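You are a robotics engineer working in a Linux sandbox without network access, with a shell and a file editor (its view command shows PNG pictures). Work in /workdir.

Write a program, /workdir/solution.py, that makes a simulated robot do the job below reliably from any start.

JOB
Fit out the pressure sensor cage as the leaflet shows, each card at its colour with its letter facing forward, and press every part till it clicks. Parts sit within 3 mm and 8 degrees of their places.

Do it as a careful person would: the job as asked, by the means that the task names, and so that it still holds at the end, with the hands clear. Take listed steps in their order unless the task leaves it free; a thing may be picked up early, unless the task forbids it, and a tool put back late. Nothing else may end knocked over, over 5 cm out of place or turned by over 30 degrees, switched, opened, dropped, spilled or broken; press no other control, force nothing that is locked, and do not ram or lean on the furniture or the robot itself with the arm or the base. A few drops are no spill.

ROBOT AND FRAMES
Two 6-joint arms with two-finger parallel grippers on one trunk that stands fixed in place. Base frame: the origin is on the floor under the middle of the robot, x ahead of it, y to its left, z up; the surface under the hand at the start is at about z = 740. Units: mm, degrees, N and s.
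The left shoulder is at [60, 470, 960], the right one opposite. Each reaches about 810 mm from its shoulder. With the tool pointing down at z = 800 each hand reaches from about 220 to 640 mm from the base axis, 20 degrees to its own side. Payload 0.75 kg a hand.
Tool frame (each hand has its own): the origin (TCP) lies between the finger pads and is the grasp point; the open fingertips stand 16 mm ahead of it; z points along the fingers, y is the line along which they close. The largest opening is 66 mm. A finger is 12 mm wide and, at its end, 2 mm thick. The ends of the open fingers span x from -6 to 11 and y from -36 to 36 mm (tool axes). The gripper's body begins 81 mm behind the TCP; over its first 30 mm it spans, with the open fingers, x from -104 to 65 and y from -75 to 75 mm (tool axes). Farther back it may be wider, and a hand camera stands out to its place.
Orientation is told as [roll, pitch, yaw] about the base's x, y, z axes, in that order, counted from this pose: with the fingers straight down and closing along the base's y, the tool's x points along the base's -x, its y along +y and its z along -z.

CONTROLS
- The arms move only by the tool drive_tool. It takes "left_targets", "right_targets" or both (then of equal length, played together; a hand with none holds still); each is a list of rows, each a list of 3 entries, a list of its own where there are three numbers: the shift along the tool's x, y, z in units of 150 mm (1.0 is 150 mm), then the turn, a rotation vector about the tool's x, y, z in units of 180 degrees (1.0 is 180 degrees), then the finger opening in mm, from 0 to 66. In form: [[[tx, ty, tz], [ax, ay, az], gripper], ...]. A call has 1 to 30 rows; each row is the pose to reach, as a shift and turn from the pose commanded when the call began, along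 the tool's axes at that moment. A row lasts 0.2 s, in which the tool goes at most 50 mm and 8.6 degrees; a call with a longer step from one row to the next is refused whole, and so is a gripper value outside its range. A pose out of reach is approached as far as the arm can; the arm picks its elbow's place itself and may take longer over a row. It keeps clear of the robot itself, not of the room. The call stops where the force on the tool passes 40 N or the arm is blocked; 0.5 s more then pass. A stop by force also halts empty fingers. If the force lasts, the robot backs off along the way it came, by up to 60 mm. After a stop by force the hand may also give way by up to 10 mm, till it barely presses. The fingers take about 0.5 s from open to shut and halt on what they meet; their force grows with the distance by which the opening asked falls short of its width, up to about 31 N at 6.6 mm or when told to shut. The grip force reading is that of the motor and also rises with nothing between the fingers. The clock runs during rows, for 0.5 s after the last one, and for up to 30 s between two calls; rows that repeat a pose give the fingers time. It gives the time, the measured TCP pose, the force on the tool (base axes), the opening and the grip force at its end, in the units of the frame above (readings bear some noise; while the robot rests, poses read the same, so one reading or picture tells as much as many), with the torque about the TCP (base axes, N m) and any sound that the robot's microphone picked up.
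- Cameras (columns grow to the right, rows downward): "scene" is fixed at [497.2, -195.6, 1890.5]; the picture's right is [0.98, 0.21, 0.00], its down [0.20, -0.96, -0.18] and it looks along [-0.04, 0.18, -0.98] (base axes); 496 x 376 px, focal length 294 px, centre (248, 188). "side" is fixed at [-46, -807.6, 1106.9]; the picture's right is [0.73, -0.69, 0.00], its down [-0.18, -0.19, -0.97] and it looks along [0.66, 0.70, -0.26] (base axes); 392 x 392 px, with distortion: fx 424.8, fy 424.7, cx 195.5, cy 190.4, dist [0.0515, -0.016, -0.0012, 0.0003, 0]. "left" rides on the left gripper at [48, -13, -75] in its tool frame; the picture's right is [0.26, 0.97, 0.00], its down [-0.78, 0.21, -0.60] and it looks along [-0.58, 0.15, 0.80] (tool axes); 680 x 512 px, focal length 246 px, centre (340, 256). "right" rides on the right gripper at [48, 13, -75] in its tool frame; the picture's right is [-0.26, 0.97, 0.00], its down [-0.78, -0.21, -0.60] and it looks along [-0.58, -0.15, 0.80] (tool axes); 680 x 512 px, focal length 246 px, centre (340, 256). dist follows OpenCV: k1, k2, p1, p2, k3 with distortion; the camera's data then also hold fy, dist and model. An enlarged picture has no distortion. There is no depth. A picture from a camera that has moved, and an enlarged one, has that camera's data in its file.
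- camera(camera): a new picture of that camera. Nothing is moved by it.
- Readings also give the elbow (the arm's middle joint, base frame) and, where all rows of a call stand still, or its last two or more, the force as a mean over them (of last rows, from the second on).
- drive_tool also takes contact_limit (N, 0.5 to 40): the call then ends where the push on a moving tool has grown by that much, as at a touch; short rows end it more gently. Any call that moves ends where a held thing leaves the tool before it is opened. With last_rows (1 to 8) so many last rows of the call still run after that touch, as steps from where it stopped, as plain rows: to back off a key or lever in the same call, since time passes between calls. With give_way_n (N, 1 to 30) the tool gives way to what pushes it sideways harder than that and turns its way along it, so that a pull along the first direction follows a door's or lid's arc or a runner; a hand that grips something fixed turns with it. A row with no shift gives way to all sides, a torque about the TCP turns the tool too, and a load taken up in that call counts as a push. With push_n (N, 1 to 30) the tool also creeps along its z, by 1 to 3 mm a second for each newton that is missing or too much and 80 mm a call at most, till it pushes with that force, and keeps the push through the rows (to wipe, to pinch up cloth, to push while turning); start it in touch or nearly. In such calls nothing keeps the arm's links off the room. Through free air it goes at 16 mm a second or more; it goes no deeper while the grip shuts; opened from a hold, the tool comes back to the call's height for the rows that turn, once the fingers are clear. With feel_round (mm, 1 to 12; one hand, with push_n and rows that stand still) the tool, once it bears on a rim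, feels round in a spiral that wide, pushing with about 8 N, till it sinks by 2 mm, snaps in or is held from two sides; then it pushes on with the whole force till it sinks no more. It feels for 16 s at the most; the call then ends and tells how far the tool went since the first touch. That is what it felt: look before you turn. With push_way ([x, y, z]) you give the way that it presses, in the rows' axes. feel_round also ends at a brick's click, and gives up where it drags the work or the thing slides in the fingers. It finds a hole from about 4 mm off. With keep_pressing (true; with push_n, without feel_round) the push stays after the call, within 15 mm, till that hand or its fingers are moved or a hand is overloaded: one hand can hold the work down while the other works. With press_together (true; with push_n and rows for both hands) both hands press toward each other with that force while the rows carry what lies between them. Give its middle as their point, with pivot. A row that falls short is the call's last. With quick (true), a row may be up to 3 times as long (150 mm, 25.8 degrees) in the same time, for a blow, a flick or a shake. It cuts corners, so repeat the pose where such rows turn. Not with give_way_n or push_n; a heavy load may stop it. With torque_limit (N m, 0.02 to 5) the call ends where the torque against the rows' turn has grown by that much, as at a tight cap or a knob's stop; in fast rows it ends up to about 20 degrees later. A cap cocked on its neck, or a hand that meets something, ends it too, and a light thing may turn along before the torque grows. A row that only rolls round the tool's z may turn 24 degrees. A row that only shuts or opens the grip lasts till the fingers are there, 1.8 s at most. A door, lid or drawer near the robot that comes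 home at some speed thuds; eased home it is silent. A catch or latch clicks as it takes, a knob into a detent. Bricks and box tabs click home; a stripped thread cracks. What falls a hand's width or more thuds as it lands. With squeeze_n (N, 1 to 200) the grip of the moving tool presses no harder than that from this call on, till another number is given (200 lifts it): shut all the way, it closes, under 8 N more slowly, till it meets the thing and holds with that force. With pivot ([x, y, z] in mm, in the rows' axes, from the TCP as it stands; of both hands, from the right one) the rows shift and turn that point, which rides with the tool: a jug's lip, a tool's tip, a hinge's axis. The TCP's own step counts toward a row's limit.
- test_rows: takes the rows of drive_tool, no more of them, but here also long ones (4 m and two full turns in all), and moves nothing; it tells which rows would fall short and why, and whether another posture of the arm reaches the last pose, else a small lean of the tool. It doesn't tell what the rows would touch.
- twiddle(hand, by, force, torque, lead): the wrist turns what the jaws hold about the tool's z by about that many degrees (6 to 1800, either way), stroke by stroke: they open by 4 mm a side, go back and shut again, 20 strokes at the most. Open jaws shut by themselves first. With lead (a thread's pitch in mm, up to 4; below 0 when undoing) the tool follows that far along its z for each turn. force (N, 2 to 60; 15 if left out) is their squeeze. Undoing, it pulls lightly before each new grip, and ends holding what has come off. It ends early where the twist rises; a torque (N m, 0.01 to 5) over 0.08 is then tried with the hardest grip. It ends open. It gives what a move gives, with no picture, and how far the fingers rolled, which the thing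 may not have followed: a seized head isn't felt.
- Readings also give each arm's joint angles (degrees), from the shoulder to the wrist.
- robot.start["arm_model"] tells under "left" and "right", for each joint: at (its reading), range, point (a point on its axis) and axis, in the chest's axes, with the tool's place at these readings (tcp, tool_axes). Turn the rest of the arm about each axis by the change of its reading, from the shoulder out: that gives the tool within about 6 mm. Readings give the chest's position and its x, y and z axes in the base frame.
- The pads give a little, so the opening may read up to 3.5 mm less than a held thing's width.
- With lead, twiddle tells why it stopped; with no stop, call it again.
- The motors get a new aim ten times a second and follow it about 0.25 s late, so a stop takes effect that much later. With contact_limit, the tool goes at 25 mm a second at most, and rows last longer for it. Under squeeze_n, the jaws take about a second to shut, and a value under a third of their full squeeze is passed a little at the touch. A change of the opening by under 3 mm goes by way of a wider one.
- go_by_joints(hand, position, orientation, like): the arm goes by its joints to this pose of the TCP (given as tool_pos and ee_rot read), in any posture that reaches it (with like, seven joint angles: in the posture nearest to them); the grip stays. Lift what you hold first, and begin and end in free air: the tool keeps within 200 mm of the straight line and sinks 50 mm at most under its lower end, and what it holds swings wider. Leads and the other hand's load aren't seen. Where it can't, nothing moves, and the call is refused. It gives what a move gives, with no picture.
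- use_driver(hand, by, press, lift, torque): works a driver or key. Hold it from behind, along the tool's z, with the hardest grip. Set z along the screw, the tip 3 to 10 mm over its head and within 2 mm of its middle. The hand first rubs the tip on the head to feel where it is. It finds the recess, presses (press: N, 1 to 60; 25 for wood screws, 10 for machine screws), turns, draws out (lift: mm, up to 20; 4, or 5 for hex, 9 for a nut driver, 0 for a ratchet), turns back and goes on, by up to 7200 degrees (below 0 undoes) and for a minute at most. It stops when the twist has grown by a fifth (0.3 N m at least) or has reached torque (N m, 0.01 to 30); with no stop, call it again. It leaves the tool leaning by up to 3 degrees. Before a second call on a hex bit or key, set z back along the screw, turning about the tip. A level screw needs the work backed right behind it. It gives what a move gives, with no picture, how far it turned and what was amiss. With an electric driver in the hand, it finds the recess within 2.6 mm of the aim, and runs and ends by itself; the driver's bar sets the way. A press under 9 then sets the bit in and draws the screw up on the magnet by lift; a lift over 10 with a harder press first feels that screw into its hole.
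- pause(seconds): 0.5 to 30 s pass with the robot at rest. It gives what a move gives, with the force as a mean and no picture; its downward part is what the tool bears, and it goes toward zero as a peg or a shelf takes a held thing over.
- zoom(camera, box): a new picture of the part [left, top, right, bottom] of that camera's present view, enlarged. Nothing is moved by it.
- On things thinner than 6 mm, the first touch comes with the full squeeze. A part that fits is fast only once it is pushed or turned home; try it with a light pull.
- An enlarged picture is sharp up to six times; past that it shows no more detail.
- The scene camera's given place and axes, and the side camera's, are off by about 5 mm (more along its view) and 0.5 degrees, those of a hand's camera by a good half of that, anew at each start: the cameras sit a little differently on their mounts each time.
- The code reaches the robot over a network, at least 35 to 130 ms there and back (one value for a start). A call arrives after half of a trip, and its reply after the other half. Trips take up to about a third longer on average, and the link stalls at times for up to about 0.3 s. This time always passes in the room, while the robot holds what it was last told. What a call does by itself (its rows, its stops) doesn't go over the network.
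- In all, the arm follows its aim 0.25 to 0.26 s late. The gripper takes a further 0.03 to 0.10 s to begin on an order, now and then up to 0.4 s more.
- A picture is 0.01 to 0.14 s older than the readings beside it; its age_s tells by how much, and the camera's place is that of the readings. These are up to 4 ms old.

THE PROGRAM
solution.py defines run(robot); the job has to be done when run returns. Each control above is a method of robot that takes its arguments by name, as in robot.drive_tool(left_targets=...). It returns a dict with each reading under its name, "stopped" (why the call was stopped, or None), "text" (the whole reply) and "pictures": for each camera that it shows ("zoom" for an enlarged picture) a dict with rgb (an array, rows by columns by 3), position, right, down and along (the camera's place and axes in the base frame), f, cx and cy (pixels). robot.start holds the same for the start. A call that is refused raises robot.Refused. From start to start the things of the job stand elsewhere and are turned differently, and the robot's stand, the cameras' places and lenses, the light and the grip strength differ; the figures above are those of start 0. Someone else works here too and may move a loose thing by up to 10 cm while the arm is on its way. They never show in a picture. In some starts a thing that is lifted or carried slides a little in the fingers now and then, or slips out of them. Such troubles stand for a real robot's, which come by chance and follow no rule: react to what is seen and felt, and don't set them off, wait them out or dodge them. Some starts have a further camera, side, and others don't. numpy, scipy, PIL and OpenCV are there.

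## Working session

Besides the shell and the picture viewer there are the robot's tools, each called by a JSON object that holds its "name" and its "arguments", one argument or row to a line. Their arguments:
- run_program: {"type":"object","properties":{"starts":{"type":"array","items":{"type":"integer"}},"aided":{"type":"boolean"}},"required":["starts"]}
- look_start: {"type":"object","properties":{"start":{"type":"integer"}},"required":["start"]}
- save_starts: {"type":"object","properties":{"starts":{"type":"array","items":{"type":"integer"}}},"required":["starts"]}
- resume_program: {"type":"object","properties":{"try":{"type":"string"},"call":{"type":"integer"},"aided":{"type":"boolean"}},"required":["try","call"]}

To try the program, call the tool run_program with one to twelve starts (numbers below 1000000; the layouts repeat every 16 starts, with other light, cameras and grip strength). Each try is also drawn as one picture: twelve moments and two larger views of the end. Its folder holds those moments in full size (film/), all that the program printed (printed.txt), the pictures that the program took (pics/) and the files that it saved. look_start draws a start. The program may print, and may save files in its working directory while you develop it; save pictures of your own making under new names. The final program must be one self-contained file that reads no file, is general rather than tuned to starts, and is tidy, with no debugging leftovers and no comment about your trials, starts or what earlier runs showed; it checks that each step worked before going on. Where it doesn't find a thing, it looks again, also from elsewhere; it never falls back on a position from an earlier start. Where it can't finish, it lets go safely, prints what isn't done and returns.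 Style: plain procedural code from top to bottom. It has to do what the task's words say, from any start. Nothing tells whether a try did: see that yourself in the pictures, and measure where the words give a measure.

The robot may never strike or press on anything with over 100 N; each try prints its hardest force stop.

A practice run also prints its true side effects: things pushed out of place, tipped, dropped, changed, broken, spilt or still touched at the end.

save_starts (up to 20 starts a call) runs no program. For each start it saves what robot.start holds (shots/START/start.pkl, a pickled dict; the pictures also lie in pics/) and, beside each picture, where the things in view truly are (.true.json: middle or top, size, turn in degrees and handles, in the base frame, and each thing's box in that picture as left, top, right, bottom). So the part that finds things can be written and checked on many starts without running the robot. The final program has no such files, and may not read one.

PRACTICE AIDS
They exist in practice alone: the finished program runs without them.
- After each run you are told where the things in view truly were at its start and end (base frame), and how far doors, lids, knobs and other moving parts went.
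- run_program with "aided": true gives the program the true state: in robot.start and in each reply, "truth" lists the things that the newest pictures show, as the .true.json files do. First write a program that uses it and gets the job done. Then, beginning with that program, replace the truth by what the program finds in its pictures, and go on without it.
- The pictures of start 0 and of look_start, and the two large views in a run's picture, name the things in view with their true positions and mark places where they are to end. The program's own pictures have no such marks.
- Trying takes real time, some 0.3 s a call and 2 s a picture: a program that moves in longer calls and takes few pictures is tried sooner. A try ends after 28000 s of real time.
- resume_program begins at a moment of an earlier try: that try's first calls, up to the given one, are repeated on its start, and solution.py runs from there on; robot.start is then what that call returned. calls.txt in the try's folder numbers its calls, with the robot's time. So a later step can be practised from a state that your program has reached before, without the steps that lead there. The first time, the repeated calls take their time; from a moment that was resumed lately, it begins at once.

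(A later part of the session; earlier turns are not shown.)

```bash
cd /workdir && cat src/80_handle.py
```

```text
# ---------------------------------------------------------------- taking and setting down


def look_at(arm, thing, span=12, view=None):
    """Corrects the pose of a resting thing from the hand's picture; tells whether it was seen there."""
    view = view or hand_view(arm, corners_of(thing), span + 4)
    if arm.held is not None:
        view = {**view, "covers": view["covers"] + [(arm.held.model, inv(arm.mount) @ arm.hold)]}
    round_part = len(thing.turns) > 2 and abs(thing.pose[2, 2]) > 0.9
    guesses = turned(thing, thing.pose, (0,) if round_part else (0, -4, 4, -8, 8))
    fit = fit_resting(view, thing, guesses, span, lean=1.5)
    if fit.share < 0.75:
        fit = likeliest([fit] + [refine(view, thing, T, 7, *((2, 1.5) if thing.big else (4, 4))) for T in (thing.pose, fit.pose)])
    put(thing, fit.pose if fit.share > 0.55 else thing.pose, sure=fit.share > 0.55)
    return thing.sure


def look_at_held(arm, view=None):
    """Corrects how the part lies between the fingers, where it may have slid; tells whether it was seen there."""
    def fit_from(x, z, angle):
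        guess = pose(PADS + (x, 0, z), turn(angle * Y)) @ pose(-PADS) @ arm.hold
        prior = inv(arm.mount) @ guess
        return fit_pose(view, model, prior, prior, spread_of(guess, (3, 0.7, 3), (1.5, 5, 1.5)), 4, view["covers"])

    model = arm.held.model
    view = view or hand_view(arm, apply(tool_pose(arm) @ arm.hold, model["corners"]), 10)
    fit = fit_from(0, 0, 0)
    if fit.share < 0.9:
        slid = likeliest(fit_from(*slide) for slide in product((-6, 0, 6), (-3, 3, 9), range(-30, 31, 10)))
        fit = slid if slid.evidence - 0.05 * slid.weight > fit.evidence else fit
    arm.hold = arm.mount @ fit.pose if fit.share > 0.5 else arm.hold
    return fit.share > 0.5


def approach(arm, thing, hold, opening):
    """Looks at the thing from just short of the hold, then brings the open fingers there."""
    make_way_for(arm)
    for _ in range(3):
        expected = thing.pose @ hold
        travel(arm, within_reach(arm, expected @ pose(-BACK_OFF * Z)), opening)
        if not look_at(arm, thing):
            raise Trouble(f"the {thing.name} is not where it was")
        goal = thing.pose @ hold
        if norm((goal - expected)[:3, 3]) < 7:
            break
    if span_of(arm, goal) > SPAN + 5:
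        raise Trouble(f"the {thing.name} lies too far for this hold")
    thing.sure = False
    for short, across, height in ((27, 2.5, 4), (15, 1.5, 3), (0, 1.2, 1.2)):
        T, point = goal @ pose(-short * Z), TIPS if short else PADS
        move(arm, T, speed=60)
        settle(arm, T, point, across, height, tries=4)
        if norm(miss_of(arm, T, point)) > (2.5 if touching(arm) else 4 + short / 5):
            back_off(arm)
            raise Trouble(f"the fingers did not get round the {thing.name}")


def back_off(arm, start=None):
    move(arm, within_reach(arm, (tool_pose(arm) if start is None else start) @ pose(-BACK_OFF * Z)), speed=100)


def let_go(arm, spare):
    """Opens the fingers by at least so much, and more where there is room, and draws them back."""
    T, part, arm.held = tool_pose(arm), arm.held, None
    roomy = [more for more in (14, 10) if room_for(apply(T, hand_points(round(arm.width + more))), [part]) > 4]
    set_opening(arm, min(66, arm.width + max(roomy + [spare])))
    back_off(arm, T)


def grip(arm, thing, hold, width):
    """Shuts the fingers on the thing; a hold that fails is remembered, so that another one is tried next."""
    bot.failed_grips.append(thing.pose @ hold)
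    approach(arm, thing, hold, width + SPARE)
    set_opening(arm, 0, rows=4)
    arm.width = min(width, gap_of(arm) + 4)
    if not 0.7 * width - 1.5 < gap_of(arm) < width + 2:
        let_go(arm, SPARE + max(width, gap_of(arm)) - arm.width)
        raise Trouble(f"the fingers missed the {thing.name}")
    bot.failed_grips.pop()


def take(part, step):
    """Grips and lifts the part as the step says; gives the pose in which the step leaves the part."""
    arm = step.arm
    grip(arm, part, inv(part.pose) @ step.start, step.width)
    arm.held, arm.hold, arm.origin, arm.clicks = part, inv(step.hold), (part.pose, tool_pose(arm)), bot.clicks
    put(part, None)
    move(arm, within_reach(arm, pose(24 * Z) @ tool_pose(arm)), speed=80)
    return step.end @ arm.hold


def option_for(arm, place, spare):
    """The cost and the tool's pose for bringing the held part to the place."""
    costs, tools = options_at(arm, (inv(arm.hold)[None], [arm.width], None), place, arm.held.turns, spare, [arm.held])
    return costs[0], tools[0]


def suited(arm, place, planned, spare):
    """The place, turned anew if the tool can't come to it as planned any more."""
    change = to_six(inv(planned) @ place @ inv(arm.hold))
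    if norm(change[:3]) < 12 and norm(change[3:]) < 7:
        return place
    cost, tool = option_for(arm, place, spare)
    if not np.isfinite(cost):
        raise Trouble(f"the {arm.held.name} has to be taken anew")
    return tool @ arm.hold


def set_down(arm, place, goal):
    """Lowers the held part onto the table, with the tool near the goal, and lets go of it."""
    part = arm.held
    middle = apply(inv(goal), middle_of(part, place))
    travel(arm, pose(5 * Z) @ goal, speed=120)
    settle(arm, pose(5 * Z) @ goal, middle, 3, 3, tries=2)
    for _ in range(6):
        if dip(arm, middle, 5) < 1 and miss_of(arm, goal, middle)[2] < 3:
            break
    put(part, pose(miss_of(arm, goal, middle) * (1, 1, 0)) @ place, sure=False)
    let_go(arm, SPARE + 4)
    look_at(arm, part)
    part.sure = False


def stage(arm, place):
    """Carries the held part to a place where it can wait or be taken anew."""
    planned = place @ inv(arm.hold)
    travel(arm, within_reach(arm, pose(25 * Z) @ planned))
    look_at_held(arm)
    place = suited(arm, place, planned, SPARE)
    set_down(arm, place, place @ inv(arm.hold))


def fitted():
    return [part for part in bot.parts if part.seated]


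def clicked(arm):
    """Whether a click was heard since the hand took its part."""
    return bot.clicks > arm.clicks


def loose():
    """Whether a latch of the fitted parts was heard to let go and not to take again."""
    return bot.clicks - bot.pops < len(fitted())


def leave_in_seat(arm):
    part = arm.held
    put(part, None if bot.cage.pose is None else bot.cage.pose @ part.seat)
    part.seated = True
    push(arm, arm.hold[:3, 3], -1.5 * Z)
    let_go(arm, RELEASE)


def free_hand(arm):
    """Ends whatever hold the hand has: a part that has not clicked goes onto a free place, or back where it was."""
    part = arm.held
    if part is not None and clicked(arm):
        arm.width = gap_of(arm)
        leave_in_seat(arm)
    elif part is not None and gap_of(arm) > 2.5:
        arm.width = gap_of(arm)
        look_at_held(arm)
        options = [option_for(arm, place, SPARE) for place in free_places(part, tool_pose(arm) @ arm.hold)]
        cost, goal = min(options + [(1e9, None)], key=lambda option: option[0])
        set_down(arm, *(arm.origin if goal is None else (goal @ arm.hold, goal)))
    elif part is not None:
        part.last = tool_pose(arm)[:3, 3] * (1, 1, 0) + TABLE * Z
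        arm.held = None
        set_opening(arm, SPARE)
    elif arm.opening == 0:
        let_go(arm, RELEASE)
```

```bash
cd /workdir && cat src/60_look.py src/65_find.py
```

```text
# ---------------------------------------------------------------- looking with a hand

ERROR_SPREAD = np.r_[[2.0] * 6, [5] * 3, [0.5] * 3, [3] * 3, [1] * 3]
BEST_VIEW = unit((-0.27, 0, 0.96))  # from a hand's camera, just past the fingertips


def middle_of(thing, T=None):
    return apply(thing.pose if T is None else T, thing.model["bounds"].mean(0))


def corners_of(thing):
    return apply(thing.pose, thing.model["corners"])


def put(thing, T, sure=True):
    """Notes a thing's pose (None where it is unknown); seated parts go with the cage."""
    thing.pose, thing.sure = T, sure and T is not None
    if T is not None:
        thing.last = middle_of(thing)
    for part in bot.parts if thing is bot.cage else ():
        if part.seated:
            part.pose = None if T is None else T @ part.seat


def zoom_on(camera, lens, points, margin):
    """An enlarged view of the points (base frame) and of margin mm round them."""
    seen = apply(inv(lens["pose"]), points)
    pixels = lens["size"] / 2 + lens["f"] * seen[:, :2] / np.maximum(seen[:, 2:], 20)
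    border = margin * lens["f"] / max(np.median(seen[:, 2]), 20)
    low, high = np.clip([pixels.min(0) - border, pixels.max(0) + border], 0, lens["size"])
    half = lens["size"] * np.clip(np.max((high - low) / lens["size"]), 1 / 6, 1) / 2
    centre = np.clip((low + high) / 2, half, lens["size"] - half)
    box = [int(round(edge)) for edge in np.r_[centre - half, centre + half]]
    reply = ask("camera", camera=camera) if half[0] > 0.45 * lens["size"][0] else ask("zoom", camera=camera, box=box)
    return {**make_view(reply["pictures"].get("zoom") or reply["pictures"][camera]), "pose": lens["pose"], "covers": []}


def hand_view(arm, points, margin):
    view = zoom_on(arm.name, {**LENS, "pose": tool_pose(arm) @ arm.mount}, points, margin)
    view["covers"] = [(finger_model(round(gap_of(arm))), inv(arm.mount))]
    return view


def covers_of(view, thing, T):
    """What may hide the thing at T in the view, as models with their poses in the camera's frame."""
    size = norm(np.ptp(thing.model["bounds"], axis=0)) / 2
    near = [t for t in bot.things if t is not thing and t.pose is not None
            and distances(t.model, apply(inv(t.pose), [middle_of(thing, T)]))[0] < size + 110]
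    return view["covers"] + [(t.model, inv(view["pose"]) @ t.pose) for t in near]


def spread_of(R, shifts, turns):
    """The covariance of a pose with these deviations along and about the axes that R takes it to."""
    both = np.kron(np.eye(2), R[:3, :3])
    return both.T @ np.diag(np.r_[shifts, turns] ** 2) @ both


def refine(view, thing, T, reach, height, lean):
    """Fits the thing from the pose T, whose height (mm) and lean (degrees) are known that well."""
    start, spread = inv(view["pose"]) @ T, spread_of(T, (15, 15, height), (lean, lean, 10))
    fit = fit_pose(view, thing.model, start, start, spread, reach, covers_of(view, thing, T))
    fit.pose = view["pose"] @ fit.pose
    return fit


def fit_resting(view, thing, guesses, span, height=2.0, lean=0.7):
    """Fits a thing that rests like one of the guesses, up to span mm from it."""
    grain = np.clip(span / 25, 0.7, 2.5)
    found = search_pose(view, thing.model, guesses, span, covers_of(view, thing, guesses[0]), grain)
    return refine(view, thing, (found + guesses)[0], 2.5 * grain + 1.5, height, lean)


def turned(thing, T, yaws):
    """The pose turned about the upright through the thing's middle."""
    middle = middle_of(thing, T)
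    return [flat_pose(*middle, yaw) @ pose(-middle) @ T for yaw in yaws]


def measure_mount(arm, picture):
    """Finds how the camera sits on the hand from the open fingertips in its picture."""
    view, given = make_view(picture), inv(MOUNT[arm.name])
    spread = np.diag([2.5, 2.5, 3, 0.2, 0.2, 0.2]) ** 2
    starts = [given @ pose(d) for d in product(range(-9, 10, 3), range(-9, 10, 3), range(-8, 9, 4))]
    fit = max((fit_pose(view, tip_model(), T, given, spread, 2.5) for T in starts), key=lambda fit: fit.share)
    if fit.share > 0.8:
        arm.mount = inv(fit.pose)
    return fit.share > 0.8


def adjoint(T):
    """Takes a small shift and turn from the frame T to the frame that T is given in."""
    R = T[:3, :3]
    return np.block([[R, np.radians(np.cross(T[:3, 3], R.T).T)], [np.zeros((3, 3)), R]])


def add_sight(arm, thing, T, information):
    """Notes where a big flat thing stood in the hand's picture, and corrects the arm's error by all such notes.

    Gives the worst disagreement among them, in standard deviations.
    """
    seen = inv(tool_pose(arm)) @ T
    covariance = adjoint(seen) @ inv(information + 1e-5 * np.eye(6)) @ adjoint(seen).T + np.diag([0.6] * 3 + [0.15] * 3) ** 2
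    arm.sights.append((read_joints(arm), seen, np.linalg.cholesky(inv(covariance)).T, thing.stay))
    stays = list({id(sight[3]): sight[3] for sight in arm.sights}.values())

    def residuals(x):
        places = {id(stay): place for stay, place in zip(stays, x[18:].reshape(-1, 3))}
        misses = [x[:18] / ERROR_SPREAD] + [(places[id(stay)] - stay.place) / stay.doubt for stay in stays]
        for q, seen, whiten, stay in arm.sights:
            x0, y0, yaw = places[id(stay)]
            misses.append(whiten @ to_six(inv(true_tool(arm, q, x[:18])) @ flat_pose(x0, y0, TABLE, yaw) @ inv(seen)))
        return np.concatenate(misses)

    rough = least_squares(residuals, np.concatenate([arm.error] + [stay.place for stay in stays]), method="lm")
    solution = least_squares(residuals, rough.x, loss="soft_l1", f_scale=2, max_nfev=10)
    arm.error = solution.x[:18]
    put(thing, tool_pose(arm) @ seen)
    return np.abs(solution.fun[18:]).max()


def new_stay(thing, doubt):
    """Begins a time in which the thing stands still, at a place known to within the doubt (mm)."""
    thing.stay = SimpleNamespace(place=np.r_[thing.pose[:2, 3], yaw_of(thing.pose)], doubt=doubt * np.array([1, 1, 0.15]))


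def level(T):
    return flat_pose(*T[:2, 3], TABLE, yaw_of(T))


def tilted(heading, tilt, roll):
    """Tool axes: leaning by the tilt toward the heading, with the camera turned by the roll from behind."""
    return about(2, heading) @ about(1, -tilt) @ about(2, roll) @ DOWN


def heading_to(arm, point):
    return np.degrees(np.arctan2(*(point - arm.shoulder)[1::-1]))


def viewpoint(arm, point, distance, tilt, roll):
    """A tool pose whose camera has the point in good view, leaning more where the arm is too short."""
    for lean in range(tilt, 60, 5):
        R = tilted(heading_to(arm, point), lean, roll * np.sign(arm.shoulder[1]))
        T = pose(point - R @ (arm.mount[:3, 3] + distance * BEST_VIEW), R)
        if span_of(arm, T) < SPAN - 8:
            break
    T = within_reach(arm, T)
    cramped = distance < 400 and room_for(apply(T, carried_points(arm, 66))) < 25
    return viewpoint(arm, point, distance + 30, tilt, roll) if cramped else T


def calibrate(arm, board):
    """Learns the arm's error by looking at its board and at the cage in several postures; tells whether the looks agree."""
    arm.sights, arm.error, misfit = [], np.zeros(18), np.inf
    board = bot.cage if board.pose is None else board
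    for thing, distance, tilt, roll in ((board, 370, 5, 0), (board, 330, 25, -60), (board, 330, 15, 75),
                                        (bot.cage, 300, 15, 110), (bot.cage, 270, 10, 45), (bot.cage, 300, 35, -20)):
        travel(arm, viewpoint(arm, thing.pose[:3, 3], distance, tilt, roll))
        margin, span, height, lean = (20, 25, 5, 1.5) if len(arm.sights) > 2 else (45, 50, 15, 4)
        view = hand_view(arm, corners_of(thing), margin)
        guesses = turned(thing, level(thing.pose), (0, -3, 3, -6, 6))
        fit = fit_resting(view, thing, guesses, span, height, lean)
        if fit.share > 0.6:
            misfit = add_sight(arm, thing, fit.pose, fit.information)
    return len(arm.sights) > 4 and misfit < 5


# ---------------------------------------------------------------- finding things on the table

CELL = 2.0
PLAN = np.dstack([*np.mgrid[190:880:CELL, -660:660:CELL], np.full((345, 660), TABLE + 15)])  # a grid over the table


def scene_view():
    """The scene camera's picture at four times its size, sharp where it shows the table."""
    picture = ask("camera", camera="scene")["pictures"]["scene"]
    axes = Rotation.from_matrix(np.transpose([picture[key] for key in ("right", "down", "along")])).as_matrix()
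    camera, (height, width) = pose(picture["position"], axes), picture["rgb"].shape[:2]
    rgb = cv2.resize(picture["rgb"], None, fx=4, fy=4, interpolation=cv2.INTER_CUBIC)
    tiles = project(make_view(picture), apply(inv(camera), PLAN[15:-25, 30:-30])) * 4 // (width, height)
    for i, j in np.unique(np.clip(tiles, 0, 3).reshape(-1, 2), axis=0).astype(int).tolist():
        box = [i * width // 4, j * height // 4, (i + 1) * width // 4, (j + 1) * height // 4]
        tile = ask("zoom", camera="scene", box=box)["pictures"]["zoom"]["rgb"]
        rgb[j * height:(j + 1) * height, i * width:(i + 1) * width] = cv2.resize(tile, (width, height))
    return {**make_view({"rgb": rgb, **{key: 4 * picture[key] for key in ("f", "cx", "cy")}}), "pose": camera, "covers": []}


def cropped(view, point, radius):
    """The piece of the view within so many mm of the point."""
    seen = apply(inv(view["pose"]), point)
    half = radius * view["f"] / max(seen[2], 30)
    size = view["rgb"].shape[1::-1]
    low = np.clip(project(view, seen) - half, 0, np.subtract(size, 16)).astype(int)
    high = np.clip(project(view, seen) + half, low + 16, size).astype(int)
    return {**view, "rgb": view["rgb"][low[1]:high[1], low[0]:high[0]], "c": view["c"] - low}


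def seen_from_above(view):
    """The logarithms of the view's colours on the table's grid, with the table (and what isn't shown) at grey 140."""
    pixels = project(view, apply(inv(view["pose"]), PLAN)).astype(np.float32)
    plan = cv2.remap(view["rgb"], pixels, None, cv2.INTER_LINEAR, borderMode=cv2.BORDER_REPLICATE)
    shown = np.all((pixels > 0) & (pixels < view["rgb"].shape[1::-1]), axis=2)
    bare = shown.copy()
    for thing in [bot.cage] + bot.boards:
        if thing.pose is not None:
            bare &= ~shadow_of(view, corners_of(thing))
    table = np.median(plan[bare], axis=0) if bare.sum() > 100 else 140
    return np.log(25 + np.where(shown[..., None], plan * 140 / table, 140)).astype(np.float32)


def shadow_of(view, points):
    """The cells of the grid that a body with these corners covers in the view."""
    eye = view["pose"][:3, 3]
    cells = (eye + (points - eye) * (PLAN[0, 0, 2] - eye[2]) / np.minimum(points[:, 2:] - eye[2], -20) - PLAN[0, 0]) / CELL
    mask = np.zeros(PLAN.shape[:2], np.uint8)
    return cv2.fillConvexPoly(mask, cv2.convexHull(cells[:, 1::-1].round().astype(np.int32)), 1) > 0


def busyness(plan):
    """Near 1 where the plan has edges."""
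    return np.minimum(cv2.morphologyEx(plan.mean(2), cv2.MORPH_GRADIENT, np.ones((3, 3))) / 0.3, 1)


def leaflet_cells(plan):
    """The leaflet is the light sheet at the busiest stretch of its width at the back of the table."""
    x, y = PLAN[..., 0], PLAN[..., 1]
    middle = y[0, np.convolve(busyness(plan)[x[:, 0] > 790].mean(0), np.ones(int(450 / CELL)), "same").argmax()]
    aside = np.abs(y - middle) - 0.2 * (x - 735)
    core, around = (x > 750) & (aside < 150), (x > 690) & (aside < 290)
    brightness = cv2.medianBlur(plan.mean(2), 3)
    light = brightness > (np.percentile(brightness[core], 70) + np.median(brightness[around & (aside > 240)])) / 2
    pieces = cv2.connectedComponents(cv2.morphologyEx(np.uint8(light & around), cv2.MORPH_CLOSE, np.ones((3, 3))))[1]
    sheet = core | np.isin(pieces, pieces[core & light])
    hull = cv2.fillConvexPoly(np.zeros(x.shape, np.uint8), cv2.convexHull(np.argwhere(sheet)[:, ::-1]), 1)
    return cv2.dilate(hull, np.ones((7, 7))) > 0


def unexplained(view, thing):
    """For each cell of the grid: 0 where it shows what could be taken for the thing, little where that is likely."""
    free = 1.0 - bot.leaflet

    def dim(T, xs, ys, zs, left):
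        free[shadow_of(view, apply(T, list(product(xs, ys, zs))))] *= left

    for other in [bot.cage] + bot.parts:
        if other.pose is not None:
            landing = (other is bot.cage or other.seated) and other.colour != thing.colour and not thing.big
            free[shadow_of(view, corners_of(other))] *= 0.7 * landing
    patches = [(colour, -44, y) for colour, y in SLOT_Y.items()] + [("orange", SLOT_X, SOCKET_Y), ("black", SLOT_X, -SOCKET_Y)]
    for colour, x, y in patches if bot.cage.pose is not None else ():
        dim(bot.cage.pose, (x - 16, x + 16), (y - 16, y + 16), (PLATE_TOP, SOCKET_TOP), 0.2 if colour == thing.colour else 1)
    for board in (b for b in bot.boards if b.pose is not None):
        dim(board.pose, (-118, -103), (-57, 57), [BOARD_TOP], 0.3)
        dim(board.pose, (-78, -52), (-68, -42), (BOARD_TOP, 26), 0.3 if board.side < 0 else 1)
    for arm in bot.arms if not view["covers"] else ():
        free[shadow_of(view, apply(tool_pose(arm), np.vstack([hand_points(66), hand_points(66) - 120 * Z])))] = 0
    for point, colour in bot.vain_looks:
        dim(pose(point), (-16, 16), (-16, 16), [0], 0.3 if colour == thing.colour else 1)
    return free


def likely_spots(plan, free, thing):
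    """Where the plan has patches of the thing's colour: (likeness, point) pairs, the best first."""
    wanted = np.log(np.add(SHADE[thing.colour], 25))
    lighter = plan.mean(2) - wanted.mean()
    tint, wanted = plan - plan.mean(2, keepdims=True), wanted - wanted.mean()
    if norm(wanted) > 0.2:
        paler = np.log(norm(tint, axis=2) / norm(wanted) + 0.01)
        like = np.exp(-(angle_between(tint, wanted) / 20) ** 2 - (paler / 0.75) ** 2 - (lighter / 0.7) ** 2)
    else:
        like = np.exp(-(norm(tint - wanted, axis=2) / 0.22) ** 2 - (lighter / 0.5) ** 2)
    if thing is bot.cage:
        like *= 2 * busyness(plan)
    elif thing.colour == "white":
        narrow, wide = (cv2.morphologyEx(lighter.astype(np.float32), cv2.MORPH_OPEN, np.ones((k, k))) for k in (3, 15))
        like *= np.clip((narrow - wide - 0.03) / 0.15, 0, 1)
    sides = np.sort(np.ptp(thing.model["bounds"], axis=0)) / CELL
    size = 1.3 * sides[1] if thing.big else sides[:2].mean()
    like = cv2.GaussianBlur(like * free, (0, 0), 0.3 * size)
    peaks = np.argwhere((like == cv2.dilate(like, np.ones((int(1.3 * size),) * 2))) & (like > 0.1))
    spots = [(like[i, j], PLAN[i, j]) for i, j in peaks if PLAN[i, j, 1] * thing.side >= 0]
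    return sorted(spots, key=lambda pair: -pair[0])[:10]


def floor_at(point):
    """The height of the table or the board at the point."""
    boards = [board for board in bot.boards if board.pose is not None]
    return TABLE + BOARD_TOP * any(np.all(np.abs(apply(inv(b.pose), point)[:2]) < (121, 131)) for b in boards)


def yaw_step(thing):
    return np.clip(400 / thing.model["radius"], 3, 15)


def recognise(view, thing, spot, span):
    """Fits the thing near the spot in each way that it can rest; gives the likeliest fit."""
    big, eye = thing.big, view["pose"][:3, 3]
    view = cropped(view, spot, span + 1.3 * thing.model["radius"] + 10)
    fits = []
    for rest in thing.rests:
        middle, upright = middle_of(thing, rest), rest[2, 2] > 0.9
        height = (TABLE if big else floor_at(spot)) + middle[2]
        T = pose(eye + (spot - eye) * (height - eye[2]) / (spot[2] - eye[2]) - middle) @ rest
        sweep = 90 if big else 360 / len(thing.turns) if abs(rest[2, 2]) > 0.9 else 360
        for yaws in np.array_split(np.arange(-sweep / 2, sweep / 2, yaw_step(thing)), 1 + (sweep > 180)):
            fit = fit_resting(view, thing, turned(thing, T, yaws), span, 3, 0.4 if big else 2)
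            fit.evidence -= 0 if upright else 0.1 * abs(fit.evidence)
            fits.append(fit)
    if thing.pose is not None:
        fits.append(fit_resting(view, thing, [thing.pose], span, 3, 0.4 if big else 2))
        fits[-1].evidence += 4
    return likeliest(fits)


def ground_behind(view, spot, thing):
    """The point that the view shows at the spot if the thing is left out: on the table or on another thing."""
    eye = view["pose"][:3, 3]
    ray = [spot + (eye - spot) * (z - spot[2]) / (eye[2] - spot[2]) for z in TABLE + np.arange(120, -1, -4)]
    return next(point for point in ray if room_for(point[None], [thing]) < 4)


def recognise_fallen(view, thing, spot, span):
    """Fits the thing near the spot in any attitude, as it may lean on other things; gives the likeliest fit."""
    eye, ground, model = view["pose"][:3, 3], ground_behind(view, spot, thing), thing.model
    if len(thing.turns) > 2:
        leans, step = [turn(angle * Y) for angle in range(0, 181, 15)], 15
    else:
        leans = [turn(Y * np.degrees(np.arccos(1 - (k + 0.5) / 45))) @ turn(Z * 137.5 * k) for k in range(90)]
        step = max(1.5 * yaw_step(thing), 8)
    guesses = []
    for R in leans:
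        T = pose(R=R) @ pose(-model["bounds"].mean(0))
        height = min(-apply(T, model["corners"])[:, 2].min() - 4, 40)
        guesses += turned(thing, pose(ground + (eye - ground) * height / (eye - ground)[2]) @ T, np.arange(0, 360, step))
    view, grain = cropped(view, ground, span + 1.3 * model["radius"] + 10), np.clip(model["radius"] / 25, 1.2, 3)
    fits = [refine(view, thing, T, 3.5 * grain, 15, 12) for T in search_pose(view, model, guesses, span, (), grain)[:60]]
    fits = sorted(fits, key=lambda fit: -fit.evidence)[:8]
    return likeliest(refine(view, thing, fit.pose, reach, 10, 8) for fit in fits for reach in (2 * grain, 4 * grain))


def find_things(view):
    """Gives a pose to each missing thing that the view shows well enough, and hints for where to look closer."""
    plan = seen_from_above(view)
    if bot.leaflet is None:
        bot.leaflet = leaflet_cells(plan)
    missing = [t for t in bot.things if t.pose is None and not t.seated and not any(t is arm.held for arm in bot.arms)]
    missing.sort(key=lambda thing: thing.colour == "white")
    for _, group in groupby(missing, key=lambda thing: id(thing.model)):
        group, found = list(group), []
        thing = group[0]
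        span = 70 if thing.big else 0.3 * min(thing.model["radius"], 70) + 4
        spots = likely_spots(plan, unexplained(view, thing), thing)
        grounds = [ground_behind(view, spot, thing) for _, spot in spots]
        for (like, spot), ground in zip(spots, grounds):
            on_cage = bot.cage.pose is not None and distances(bot.cage.model, apply(inv(bot.cage.pose), [spot]))[0] < 3
            if not on_cage and (len(found) < len(group) or like ** 0.3 > found[len(group) - 1][0]):
                fit = recognise(view, thing, spot, span)
                if fit.share * like ** 0.3 > 0.45:
                    found = sorted(found + [(fit.share * like ** 0.3, fit.pose)], key=lambda pair: -pair[0])
                    found = [a for k, a in enumerate(found)
                             if all(norm(middle_of(thing, a[1]) - middle_of(thing, b[1])) > 17 for b in found[:k])]
        for thing in group:
            ranks = [like / (1 + norm(spot - thing.last) / 250) for like, spot in spots]
            thing.hints = [grounds[k] + 10 * Z for k in np.argsort(ranks)[::-1][:2]]
        for thing, (_, T) in zip(group, found):
            put(thing, level(T) if thing.big else T, sure=False)
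            if thing.big:
                new_stay(thing, 25 if view["covers"] else 3)


def survey():
    """Brings all poses up to date from the scene camera."""
    make_way_for(None)
    view = scene_view()
    for thing in bot.things:
        if thing.pose is not None and not thing.seated:
            piece = cropped(view, middle_of(thing), thing.model["radius"] + 25)
            if fit_resting(piece, thing, [thing.pose], 12).share < 0.5:
                put(thing, None)
    find_things(view)


def go_and_view(point, distance, roll):
    """Takes the nearer empty hand to where it sees the point, and gives that arm."""
    arm = min(bot.arms, key=lambda arm: (arm.held is not None, norm(point - arm.shoulder)))
    make_way_for(arm)
    travel(arm, viewpoint(arm, point, distance, 5, roll), 66)
    return arm


def inspect(thing, spot):
    """Sees from close by exactly where and how the thing lies; where one look leaves doubt, two have to agree."""
    views, fits = [], []
    for roll in (0, 120):
        arm = go_and_view(spot, 300 if thing.big else 230, roll)
        views.append(hand_view(arm, [spot], norm(np.ptp(thing.model["bounds"], axis=0)) / 2 + 30))
        fits.append(recognise(views[-1], thing, spot, 25))
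        if fits[-1].share > (0.65 if thing.big else 0.82):
            return put(thing, fits[-1].pose)
    fits += [] if thing.big else [recognise_fallen(view, thing, spot, 35) for view in views]
    pairs = [[refine(view, thing, fit.pose, 4, 3, 2) for view in views] for fit in fits]
    one, other = max(pairs, key=lambda pair: pair[0].evidence + pair[1].evidence)
    apart = norm(middle_of(thing, one.pose) - middle_of(thing, other.pose))
    if min(one.share, other.share) > 0.5 and one.share + other.share > 1.25 and apart < 6:
        return put(thing, likeliest([one, other]).pose)
    bot.vain_looks += [] if thing.big else [(spot, thing.colour)]
    put(thing, None)


def search(thing):
    """Looks for a missing thing with the scene camera, then with the hands, outward from where it last was."""
    spots = [np.array([x, y, TABLE]) for x in (290, 470, 650) for y in (-480, -250, 0, 250, 480)]
    spots = sorted(spots, key=lambda spot: norm(spot - thing.last))
    for spot, roll in [(None, 0), (thing.last, 0), (thing.last, 120)] + [(spot, 0) for spot in spots]:
        if spot is None:
            survey()
        else:
            find_things(hand_view(go_and_view(spot, 330, roll), [spot], 400 if thing.big else 140))
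        for hint in () if thing.big else thing.hints:
            if thing.pose is None:
                inspect(thing, hint)
        if thing.pose is not None:
            return


def locate(thing):
    """Makes sure of a thing's pose."""
    for _ in range(4):
        if thing.pose is None:
            search(thing)
        if thing.pose is None:
            break
        if not thing.sure:
            inspect(thing, thing.last)
        if thing.sure:
            return
    raise Trouble(f"the {thing.name} is not to be found")
```

```bash
cd /workdir && cat src/85_fit.py src/90_job.py
```

```text
# ---------------------------------------------------------------- fitting a part


def line_up(arm, spin):
    """Brings the held part over its seat, looking at it and at the cage on the way down; gives the seat's pose."""
    part, cage = arm.held, bot.cage
    top = max(corners_of(thing)[:, 2].max() for thing in bot.things if thing is cage or thing.seated)
    high = top + 16 > (cage.pose @ part.seat)[2, 3] + part.depth + 22
    for _ in range(5):
        seat = cage.pose @ part.seat @ spin
        planned = seat @ inv(arm.hold)
        travel(arm, within_reach(arm, pose(Z * (top + 16 - seat[2, 3] if high else part.depth + 14)) @ planned))
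        view = hand_view(arm, np.vstack([corners_of(cage), apply(tool_pose(arm) @ arm.hold, part.model["corners"])]), 14)
        if not look_at_held(arm, view if high else None):
            raise Trouble(f"the {part.name} is not seen between the fingers")
        seen = look_at(arm, cage, view=view)
        locate(cage)
        make_way_for(arm)
        seat = suited(arm, cage.pose @ part.seat @ spin, planned, RELEASE - 3)
        spin = inv(cage.pose @ part.seat) @ seat
        steady = seen and norm((seat @ inv(arm.hold) - planned)[:3, 3]) < 8
        if steady and not high:
            return seat
        high = not steady
    raise Trouble(f"the {part.name} does not come to rest over its seat")


def rub(arm, foot):
    """Slides the foot round on the rim under the light push that it has; the arm gives more across than along itself."""
    q, along = read_joints(arm), unit((tool_pose(arm)[:3, 3] - arm.shoulder) * (1, 1, 0))
    J = jacobian(arm, q, apply(tool_of(arm, q), foot))
    shifts = [size * (3 * np.cos(a) * along + 6 * np.sin(a) * np.cross(Z, along))
              for size, a in zip(np.r_[np.linspace(0.5, 1, 11), 0], np.arange(12) * np.pi / 3)]
    drive(arm, [arm.aim + np.linalg.lstsq(J, np.r_[shift, 0, 0, 0], rcond=1e-3)[0] for shift in shifts], free=False)


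def enter(arm, rim, reach):
    """Dips the held part into its seat; rim is the tool's pose at the first touch. Tells whether it went in."""
    foot = arm.hold[:3, 3]
    arc = arc_of(arm, foot) / arc_of(arm, foot)[2]
    move(arm, pose(3.5 * arc) @ rim, speed=60, rest=0)
    for _ in range(5):
        miss, twist = miss_of(arm, rim, foot), turn_of(tool_pose(arm) @ inv(rim))
        if norm(miss - miss[2] * arc) + abs(np.radians(twist[2])) * reach < 0.8 and 1.8 < miss[2] < 6.5:
            break
        nudge(arm, pose(3.5 * arc) @ rim, foot)
    rubbed = False
    for depth in (5.5, 5, 6, 6, 6):
        sank, height = dip(arm, foot, depth), miss_of(arm, rim, foot)[2]
        stalled = sank < 0.7 and height < 2.5
        if height < -2.8 or (stalled and rubbed):
            break
        if stalled:
            rub(arm, foot)
            rubbed = True
    return miss_of(arm, rim, foot)[2] < -2.8


def press_home(arm, home):
    """Eases the part down to its latch, then gives it firm pushes, as it latches deepest at speed."""
    foot = arm.hold[:3, 3]
    if miss_of(arm, home, foot)[2] > 9:
        move(arm, pose(miss_of(arm, home, foot) * (0.5, 0.5, 0) + 5.5 * Z) @ home, speed=40, free=False)
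    for force in (7, 11):
        if miss_of(arm, home, foot)[2] > 9.5 and not clicked(arm):
            push(arm, foot, -force * Z)
    for more in (0, 4):
        if miss_of(arm, home, foot)[2] < 9.5 and not clicked(arm):
            push(arm, foot, -(arm.held.force + more) * Z)


def stands_in_seat(part, T):
    seen = inv(bot.cage.pose @ part.seat) @ T
    return norm(seen[:2, 3]) < 3 and seen[2, 3] < min(9, part.depth / 2) and angle_between(seen[:3, 2], Z) < 8


def lift_out(arm, home):
    foot = arm.hold[:3, 3]
    push(arm, foot, 0 * Z)
    for more in (8, 16, 26):
        if miss_of(arm, home, foot)[2] < arm.held.depth + 3:
            move(arm, pose((arm.held.depth + more) * Z) @ home, speed=50, free=False)


def thumb(part, force):
    """Presses on the top of a part in its seat with the shut fingertips, which leaves it free to settle."""
    locate(bot.cage)
    place = bot.cage.pose @ part.seat
    holds = touch_holds(part, place)
    costs = [holds[2] + options_at(arm, holds, place, [0], 0, [part])[0] for arm in bot.arms]
    side, k = np.unravel_index(np.argmin(costs), np.shape(costs))
    if np.isfinite(costs[side][k]):
        arm = bot.arms[side]
        approach(arm, part, holds[0][k], 3)
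        above = tool_pose(arm)
        push(arm, TIPS, -force * Z)
        push(arm, TIPS, 0 * Z)
        back_off(arm, above)
    return True


def finish_seat(arm):
    """Lets go of the part in its seat; where it has not clicked, presses it with the fingertips."""
    part = arm.held
    leave_in_seat(arm)
    part.seated = clicked(arm) or (look_at(arm, part, 8) and stands_in_seat(part, part.pose))
    for more in (0, 4, 8):
        if part.seated and not clicked(arm):
            persist(thumb, part, part.force + more, tries=1)
    part.seated = clicked(arm)


def fit_in(arm, place):
    """Puts the held part into its seat, feeling for it in a widening spiral, and presses it home."""
    part, next_look = arm.held, 0
    reach = 0 if len(part.turns) > 2 else part.model["bounds"][1, :2].max()
    for k in range(16):
        if k >= next_look:
            place, next_look = line_up(arm, pose(R=(inv(bot.cage.pose @ part.seat) @ place)[:3, :3])), k + 4
        size = 0.6 * np.sqrt(max(k - 1, 0))
        twist = np.degrees(0.6 * size * np.sin(1.7 * k) / reach) if reach else 0
        home = place @ flat_pose(size * np.cos(2.4 * k), size * np.sin(2.4 * k), 0, twist) @ inv(arm.hold)
        entered = enter(arm, pose(part.depth * place[:3, 2]) @ home, reach)
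        if entered:
            press_home(arm, home)
        if clicked(arm) or (entered and look_at_held(arm) and look_at(arm, bot.cage)
                            and stands_in_seat(part, tool_pose(arm) @ arm.hold)):
            return finish_seat(arm)
        if entered or miss_of(arm, home, arm.hold[:3, 3])[2] > part.depth + 2.5 or k == 15:
            lift_out(arm, home)
            next_look = 0
    raise Trouble(f"the {part.name} does not go in")


def press_again(part):
    """Presses a fitted part while a latch is loose; where it clicks only to let go again, tries other forces."""
    for share in (1, 0.4, 0.7, 1.2, 0.4, 0.7):
        clicks = bot.clicks
        if loose():
            persist(thumb, part, share * part.force, tries=2)
        if bot.clicks == clicks:
            break


def secure():
    """Mends a latch that has let go: presses the lock bar, the weakest, and the newest part; then fits the bar anew."""
    bar = bot.bar
    for anew in (False, True, True):
        if anew and bar.seated and loose():
            bar.seated, bar.sure = False, bar.pose is not None
            persist(advance, bar)
        for part in sorted(fitted()[::-1], key=lambda part: part is not bar)[:None if anew else 2]:
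            press_again(part)
    bot.doubt, bot.pops = bot.doubt or loose(), bot.clicks - len(fitted())


def move_aside(part, barred):
    """Takes a loose part to a place that is not barred; tells whether there was a way."""
    step = plan_step(part, bot.work @ part.seat, barred)
    if step is not None:
        stage(step.arm, take(part, step))
    return step is not None


def make_room(part):
    """Takes away the nearest loose part that may keep the fingers from this one; tells whether there was a way."""
    def near(other, T):
        return distances(part.model, apply(inv(part.pose) @ T, other.model["corners"])).min()

    others = [other for other in bot.parts if other is not part and not other.seated and other.pose is not None]
    for other in sorted(others, key=lambda other: near(other, other.pose)):
        if near(other, other.pose) < 60:
            locate(other)
            if part.pose is None or move_aside(other, lambda other, T: near(other, T) < 90):
                return True
    return False


def prospect(part, stroke):
    """What sliding the part by this stroke, once or again, promises: a low cost where it runs free and can then be taken."""
    costs, jam = [], 0
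    for count in range(1, 5):
        place = pose(count * stroke) @ part.pose
        corners = apply(place, part.model["corners"]) + Z
        jam = max([jam] + [-gap_to_things(corners - back * stroke, [part]) for back in (0, 0.3, 0.6, 0.9)])
        costs.append(min(taking_costs(part, part.holds, place).min(), 150) + 20 * jam + 12 * count)
    return min(costs) + 0.2 * min(norm(middle_of(part) + stroke - arm.shoulder) for arm in bot.arms)


def drag_options(part):
    """The ways to slide a part: the cost, the heading, the stroke, the arm and its hold."""
    holds = touch_holds(part, part.pose)
    for heading in range(0, 360, 30):
        stroke = 45 * about(2, heading)[:, 0]
        cost = prospect(part, stroke) + 50 * part.vain_drags.count(heading)
        for arm in bot.arms:
            costs = holds[2] + sum(options_at(arm, holds, pose(shift) @ part.pose, [0], 0, [part])[0] for shift in (0 * X, stroke))
            if np.isfinite(costs.min()):
                yield cost + costs.min(), heading, stroke, arm, holds[0][costs.argmin()]


def drag(part):
    """Slides a part that can't be taken, with the shut fingertips pressed on its top."""
    best = min(drag_options(part), key=lambda option: option[0], default=None)
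    if best is None:
        put(part, None)
        raise Trouble(f"there is no way to take the {part.name}")
    _, heading, stroke, arm, hold = best
    part.vain_drags.append(heading)
    approach(arm, part, hold, 3)
    for force in (4, 5):
        push(arm, TIPS, -force * Z)
    before, step = part.last, joints_for(arm, pose(stroke) @ tool_pose(arm)) - read_joints(arm)
    drive(arm, list(np.linspace(arm.aim, arm.aim + step, 9)[1:]), free=False)
    put(part, pose(0.6 * stroke) @ part.pose, sure=False)
    move(arm, within_reach(arm, pose(20 * Z) @ tool_pose(arm)), speed=60, rest=0)
    locate(part)
    if (part.last - before) @ unit(stroke) > 15:
        part.vain_drags.pop()


def advance(part):
    """Makes one move toward the part's seat; tells whether the part is seated."""
    if part.seated:
        return True
    locate(bot.cage)
    locate(part)
    step = plan_step(part, bot.cage.pose @ part.seat)
    if step is not None and step.final:
        fit_in(step.arm, take(part, step))
    elif step is not None:
        stage(step.arm, take(part, step))
    elif not make_room(part):
        drag(part)
    return part.seated


# ---------------------------------------------------------------- the job


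def set_up(robot):
    bot.robot, bot.reading = robot, robot.start
    bot.arms = [new_arm(name, robot.start) for name in ("left", "right")]
    bot.cage, bot.parts = new_thing("cage", cage_model(), "grey"), new_parts()
    bot.boards = [new_thing("parts board", board_model(side), "board", side=side) for side in (1, -1)]
    bot.things, bot.bar = [bot.cage] + bot.boards + bot.parts, bot.parts[len(SLOT_Y)]
    bot.clicks, bot.pops, bot.doubt, bot.vain_looks, bot.failed_grips = 0, 0, False, [], []
    bot.leaflet = bot.home = bot.work = None


def learn_arm(arm, board):
    """Finds how the hand's camera is mounted and how the arm errs; tells whether that worked."""
    if bot.cage.pose is None:
        search(bot.cage)
    if bot.cage.pose is None:
        raise Trouble("the cage is not to be found")
    bot.home = bot.cage.pose if bot.home is None else bot.home
    make_way_for(arm)
    if arm.mount is MOUNT[arm.name] and not measure_mount(arm, bot.robot.start["pictures"][arm.name]):
        measure_mount(arm, ask("camera", camera=arm.name)["pictures"][arm.name])
    if calibrate(arm, board):
        return True
    put(bot.cage, None)
    put(board, None)
    return False


def choose_work_place():
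    survey()
    locate(bot.cage)
    bot.work = flat_pose(338, np.clip(0.7 * bot.cage.pose[1, 3], -45, 45), TABLE)
    return True


def free_hands():
    for arm in bot.arms:
        free_hand(arm)
    make_way_for(None)
    return True


def persist(step, *arguments, tries=12):
    """Repeats the step till it tells that it is done, freeing the hands after any trouble."""
    for _ in range(tries):
        try:
            for arm in bot.arms:
                free_hand(arm)
            if step(*arguments):
                return True
        except Trouble as trouble:
            print(f"Trouble: {trouble}.")
    return False


def run(robot):
    set_up(robot)
    ready = (all(persist(learn_arm, arm, board, tries=4) for arm, board in zip(bot.arms, bot.boards))
             and persist(choose_work_place, tries=3) and persist(draw_cage_near, tries=20))
    for part in bot.parts:
        ready = ready and persist(advance, part)
        secure()
    back = bot.work is None or persist(push_cage_back)
    secure()
    persist(free_hands, tries=3)
    undone = [f"the {part.name} is not fitted" for part in bot.parts if not part.seated]
    if bot.doubt:
        undone.append("a fitted part was heard to come loose")
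    if not back:
        undone.append("the cage is not back where it stood")
    print("Not done: " + "; ".join(undone) + "." if undone else "All parts are fitted and have clicked.")
```

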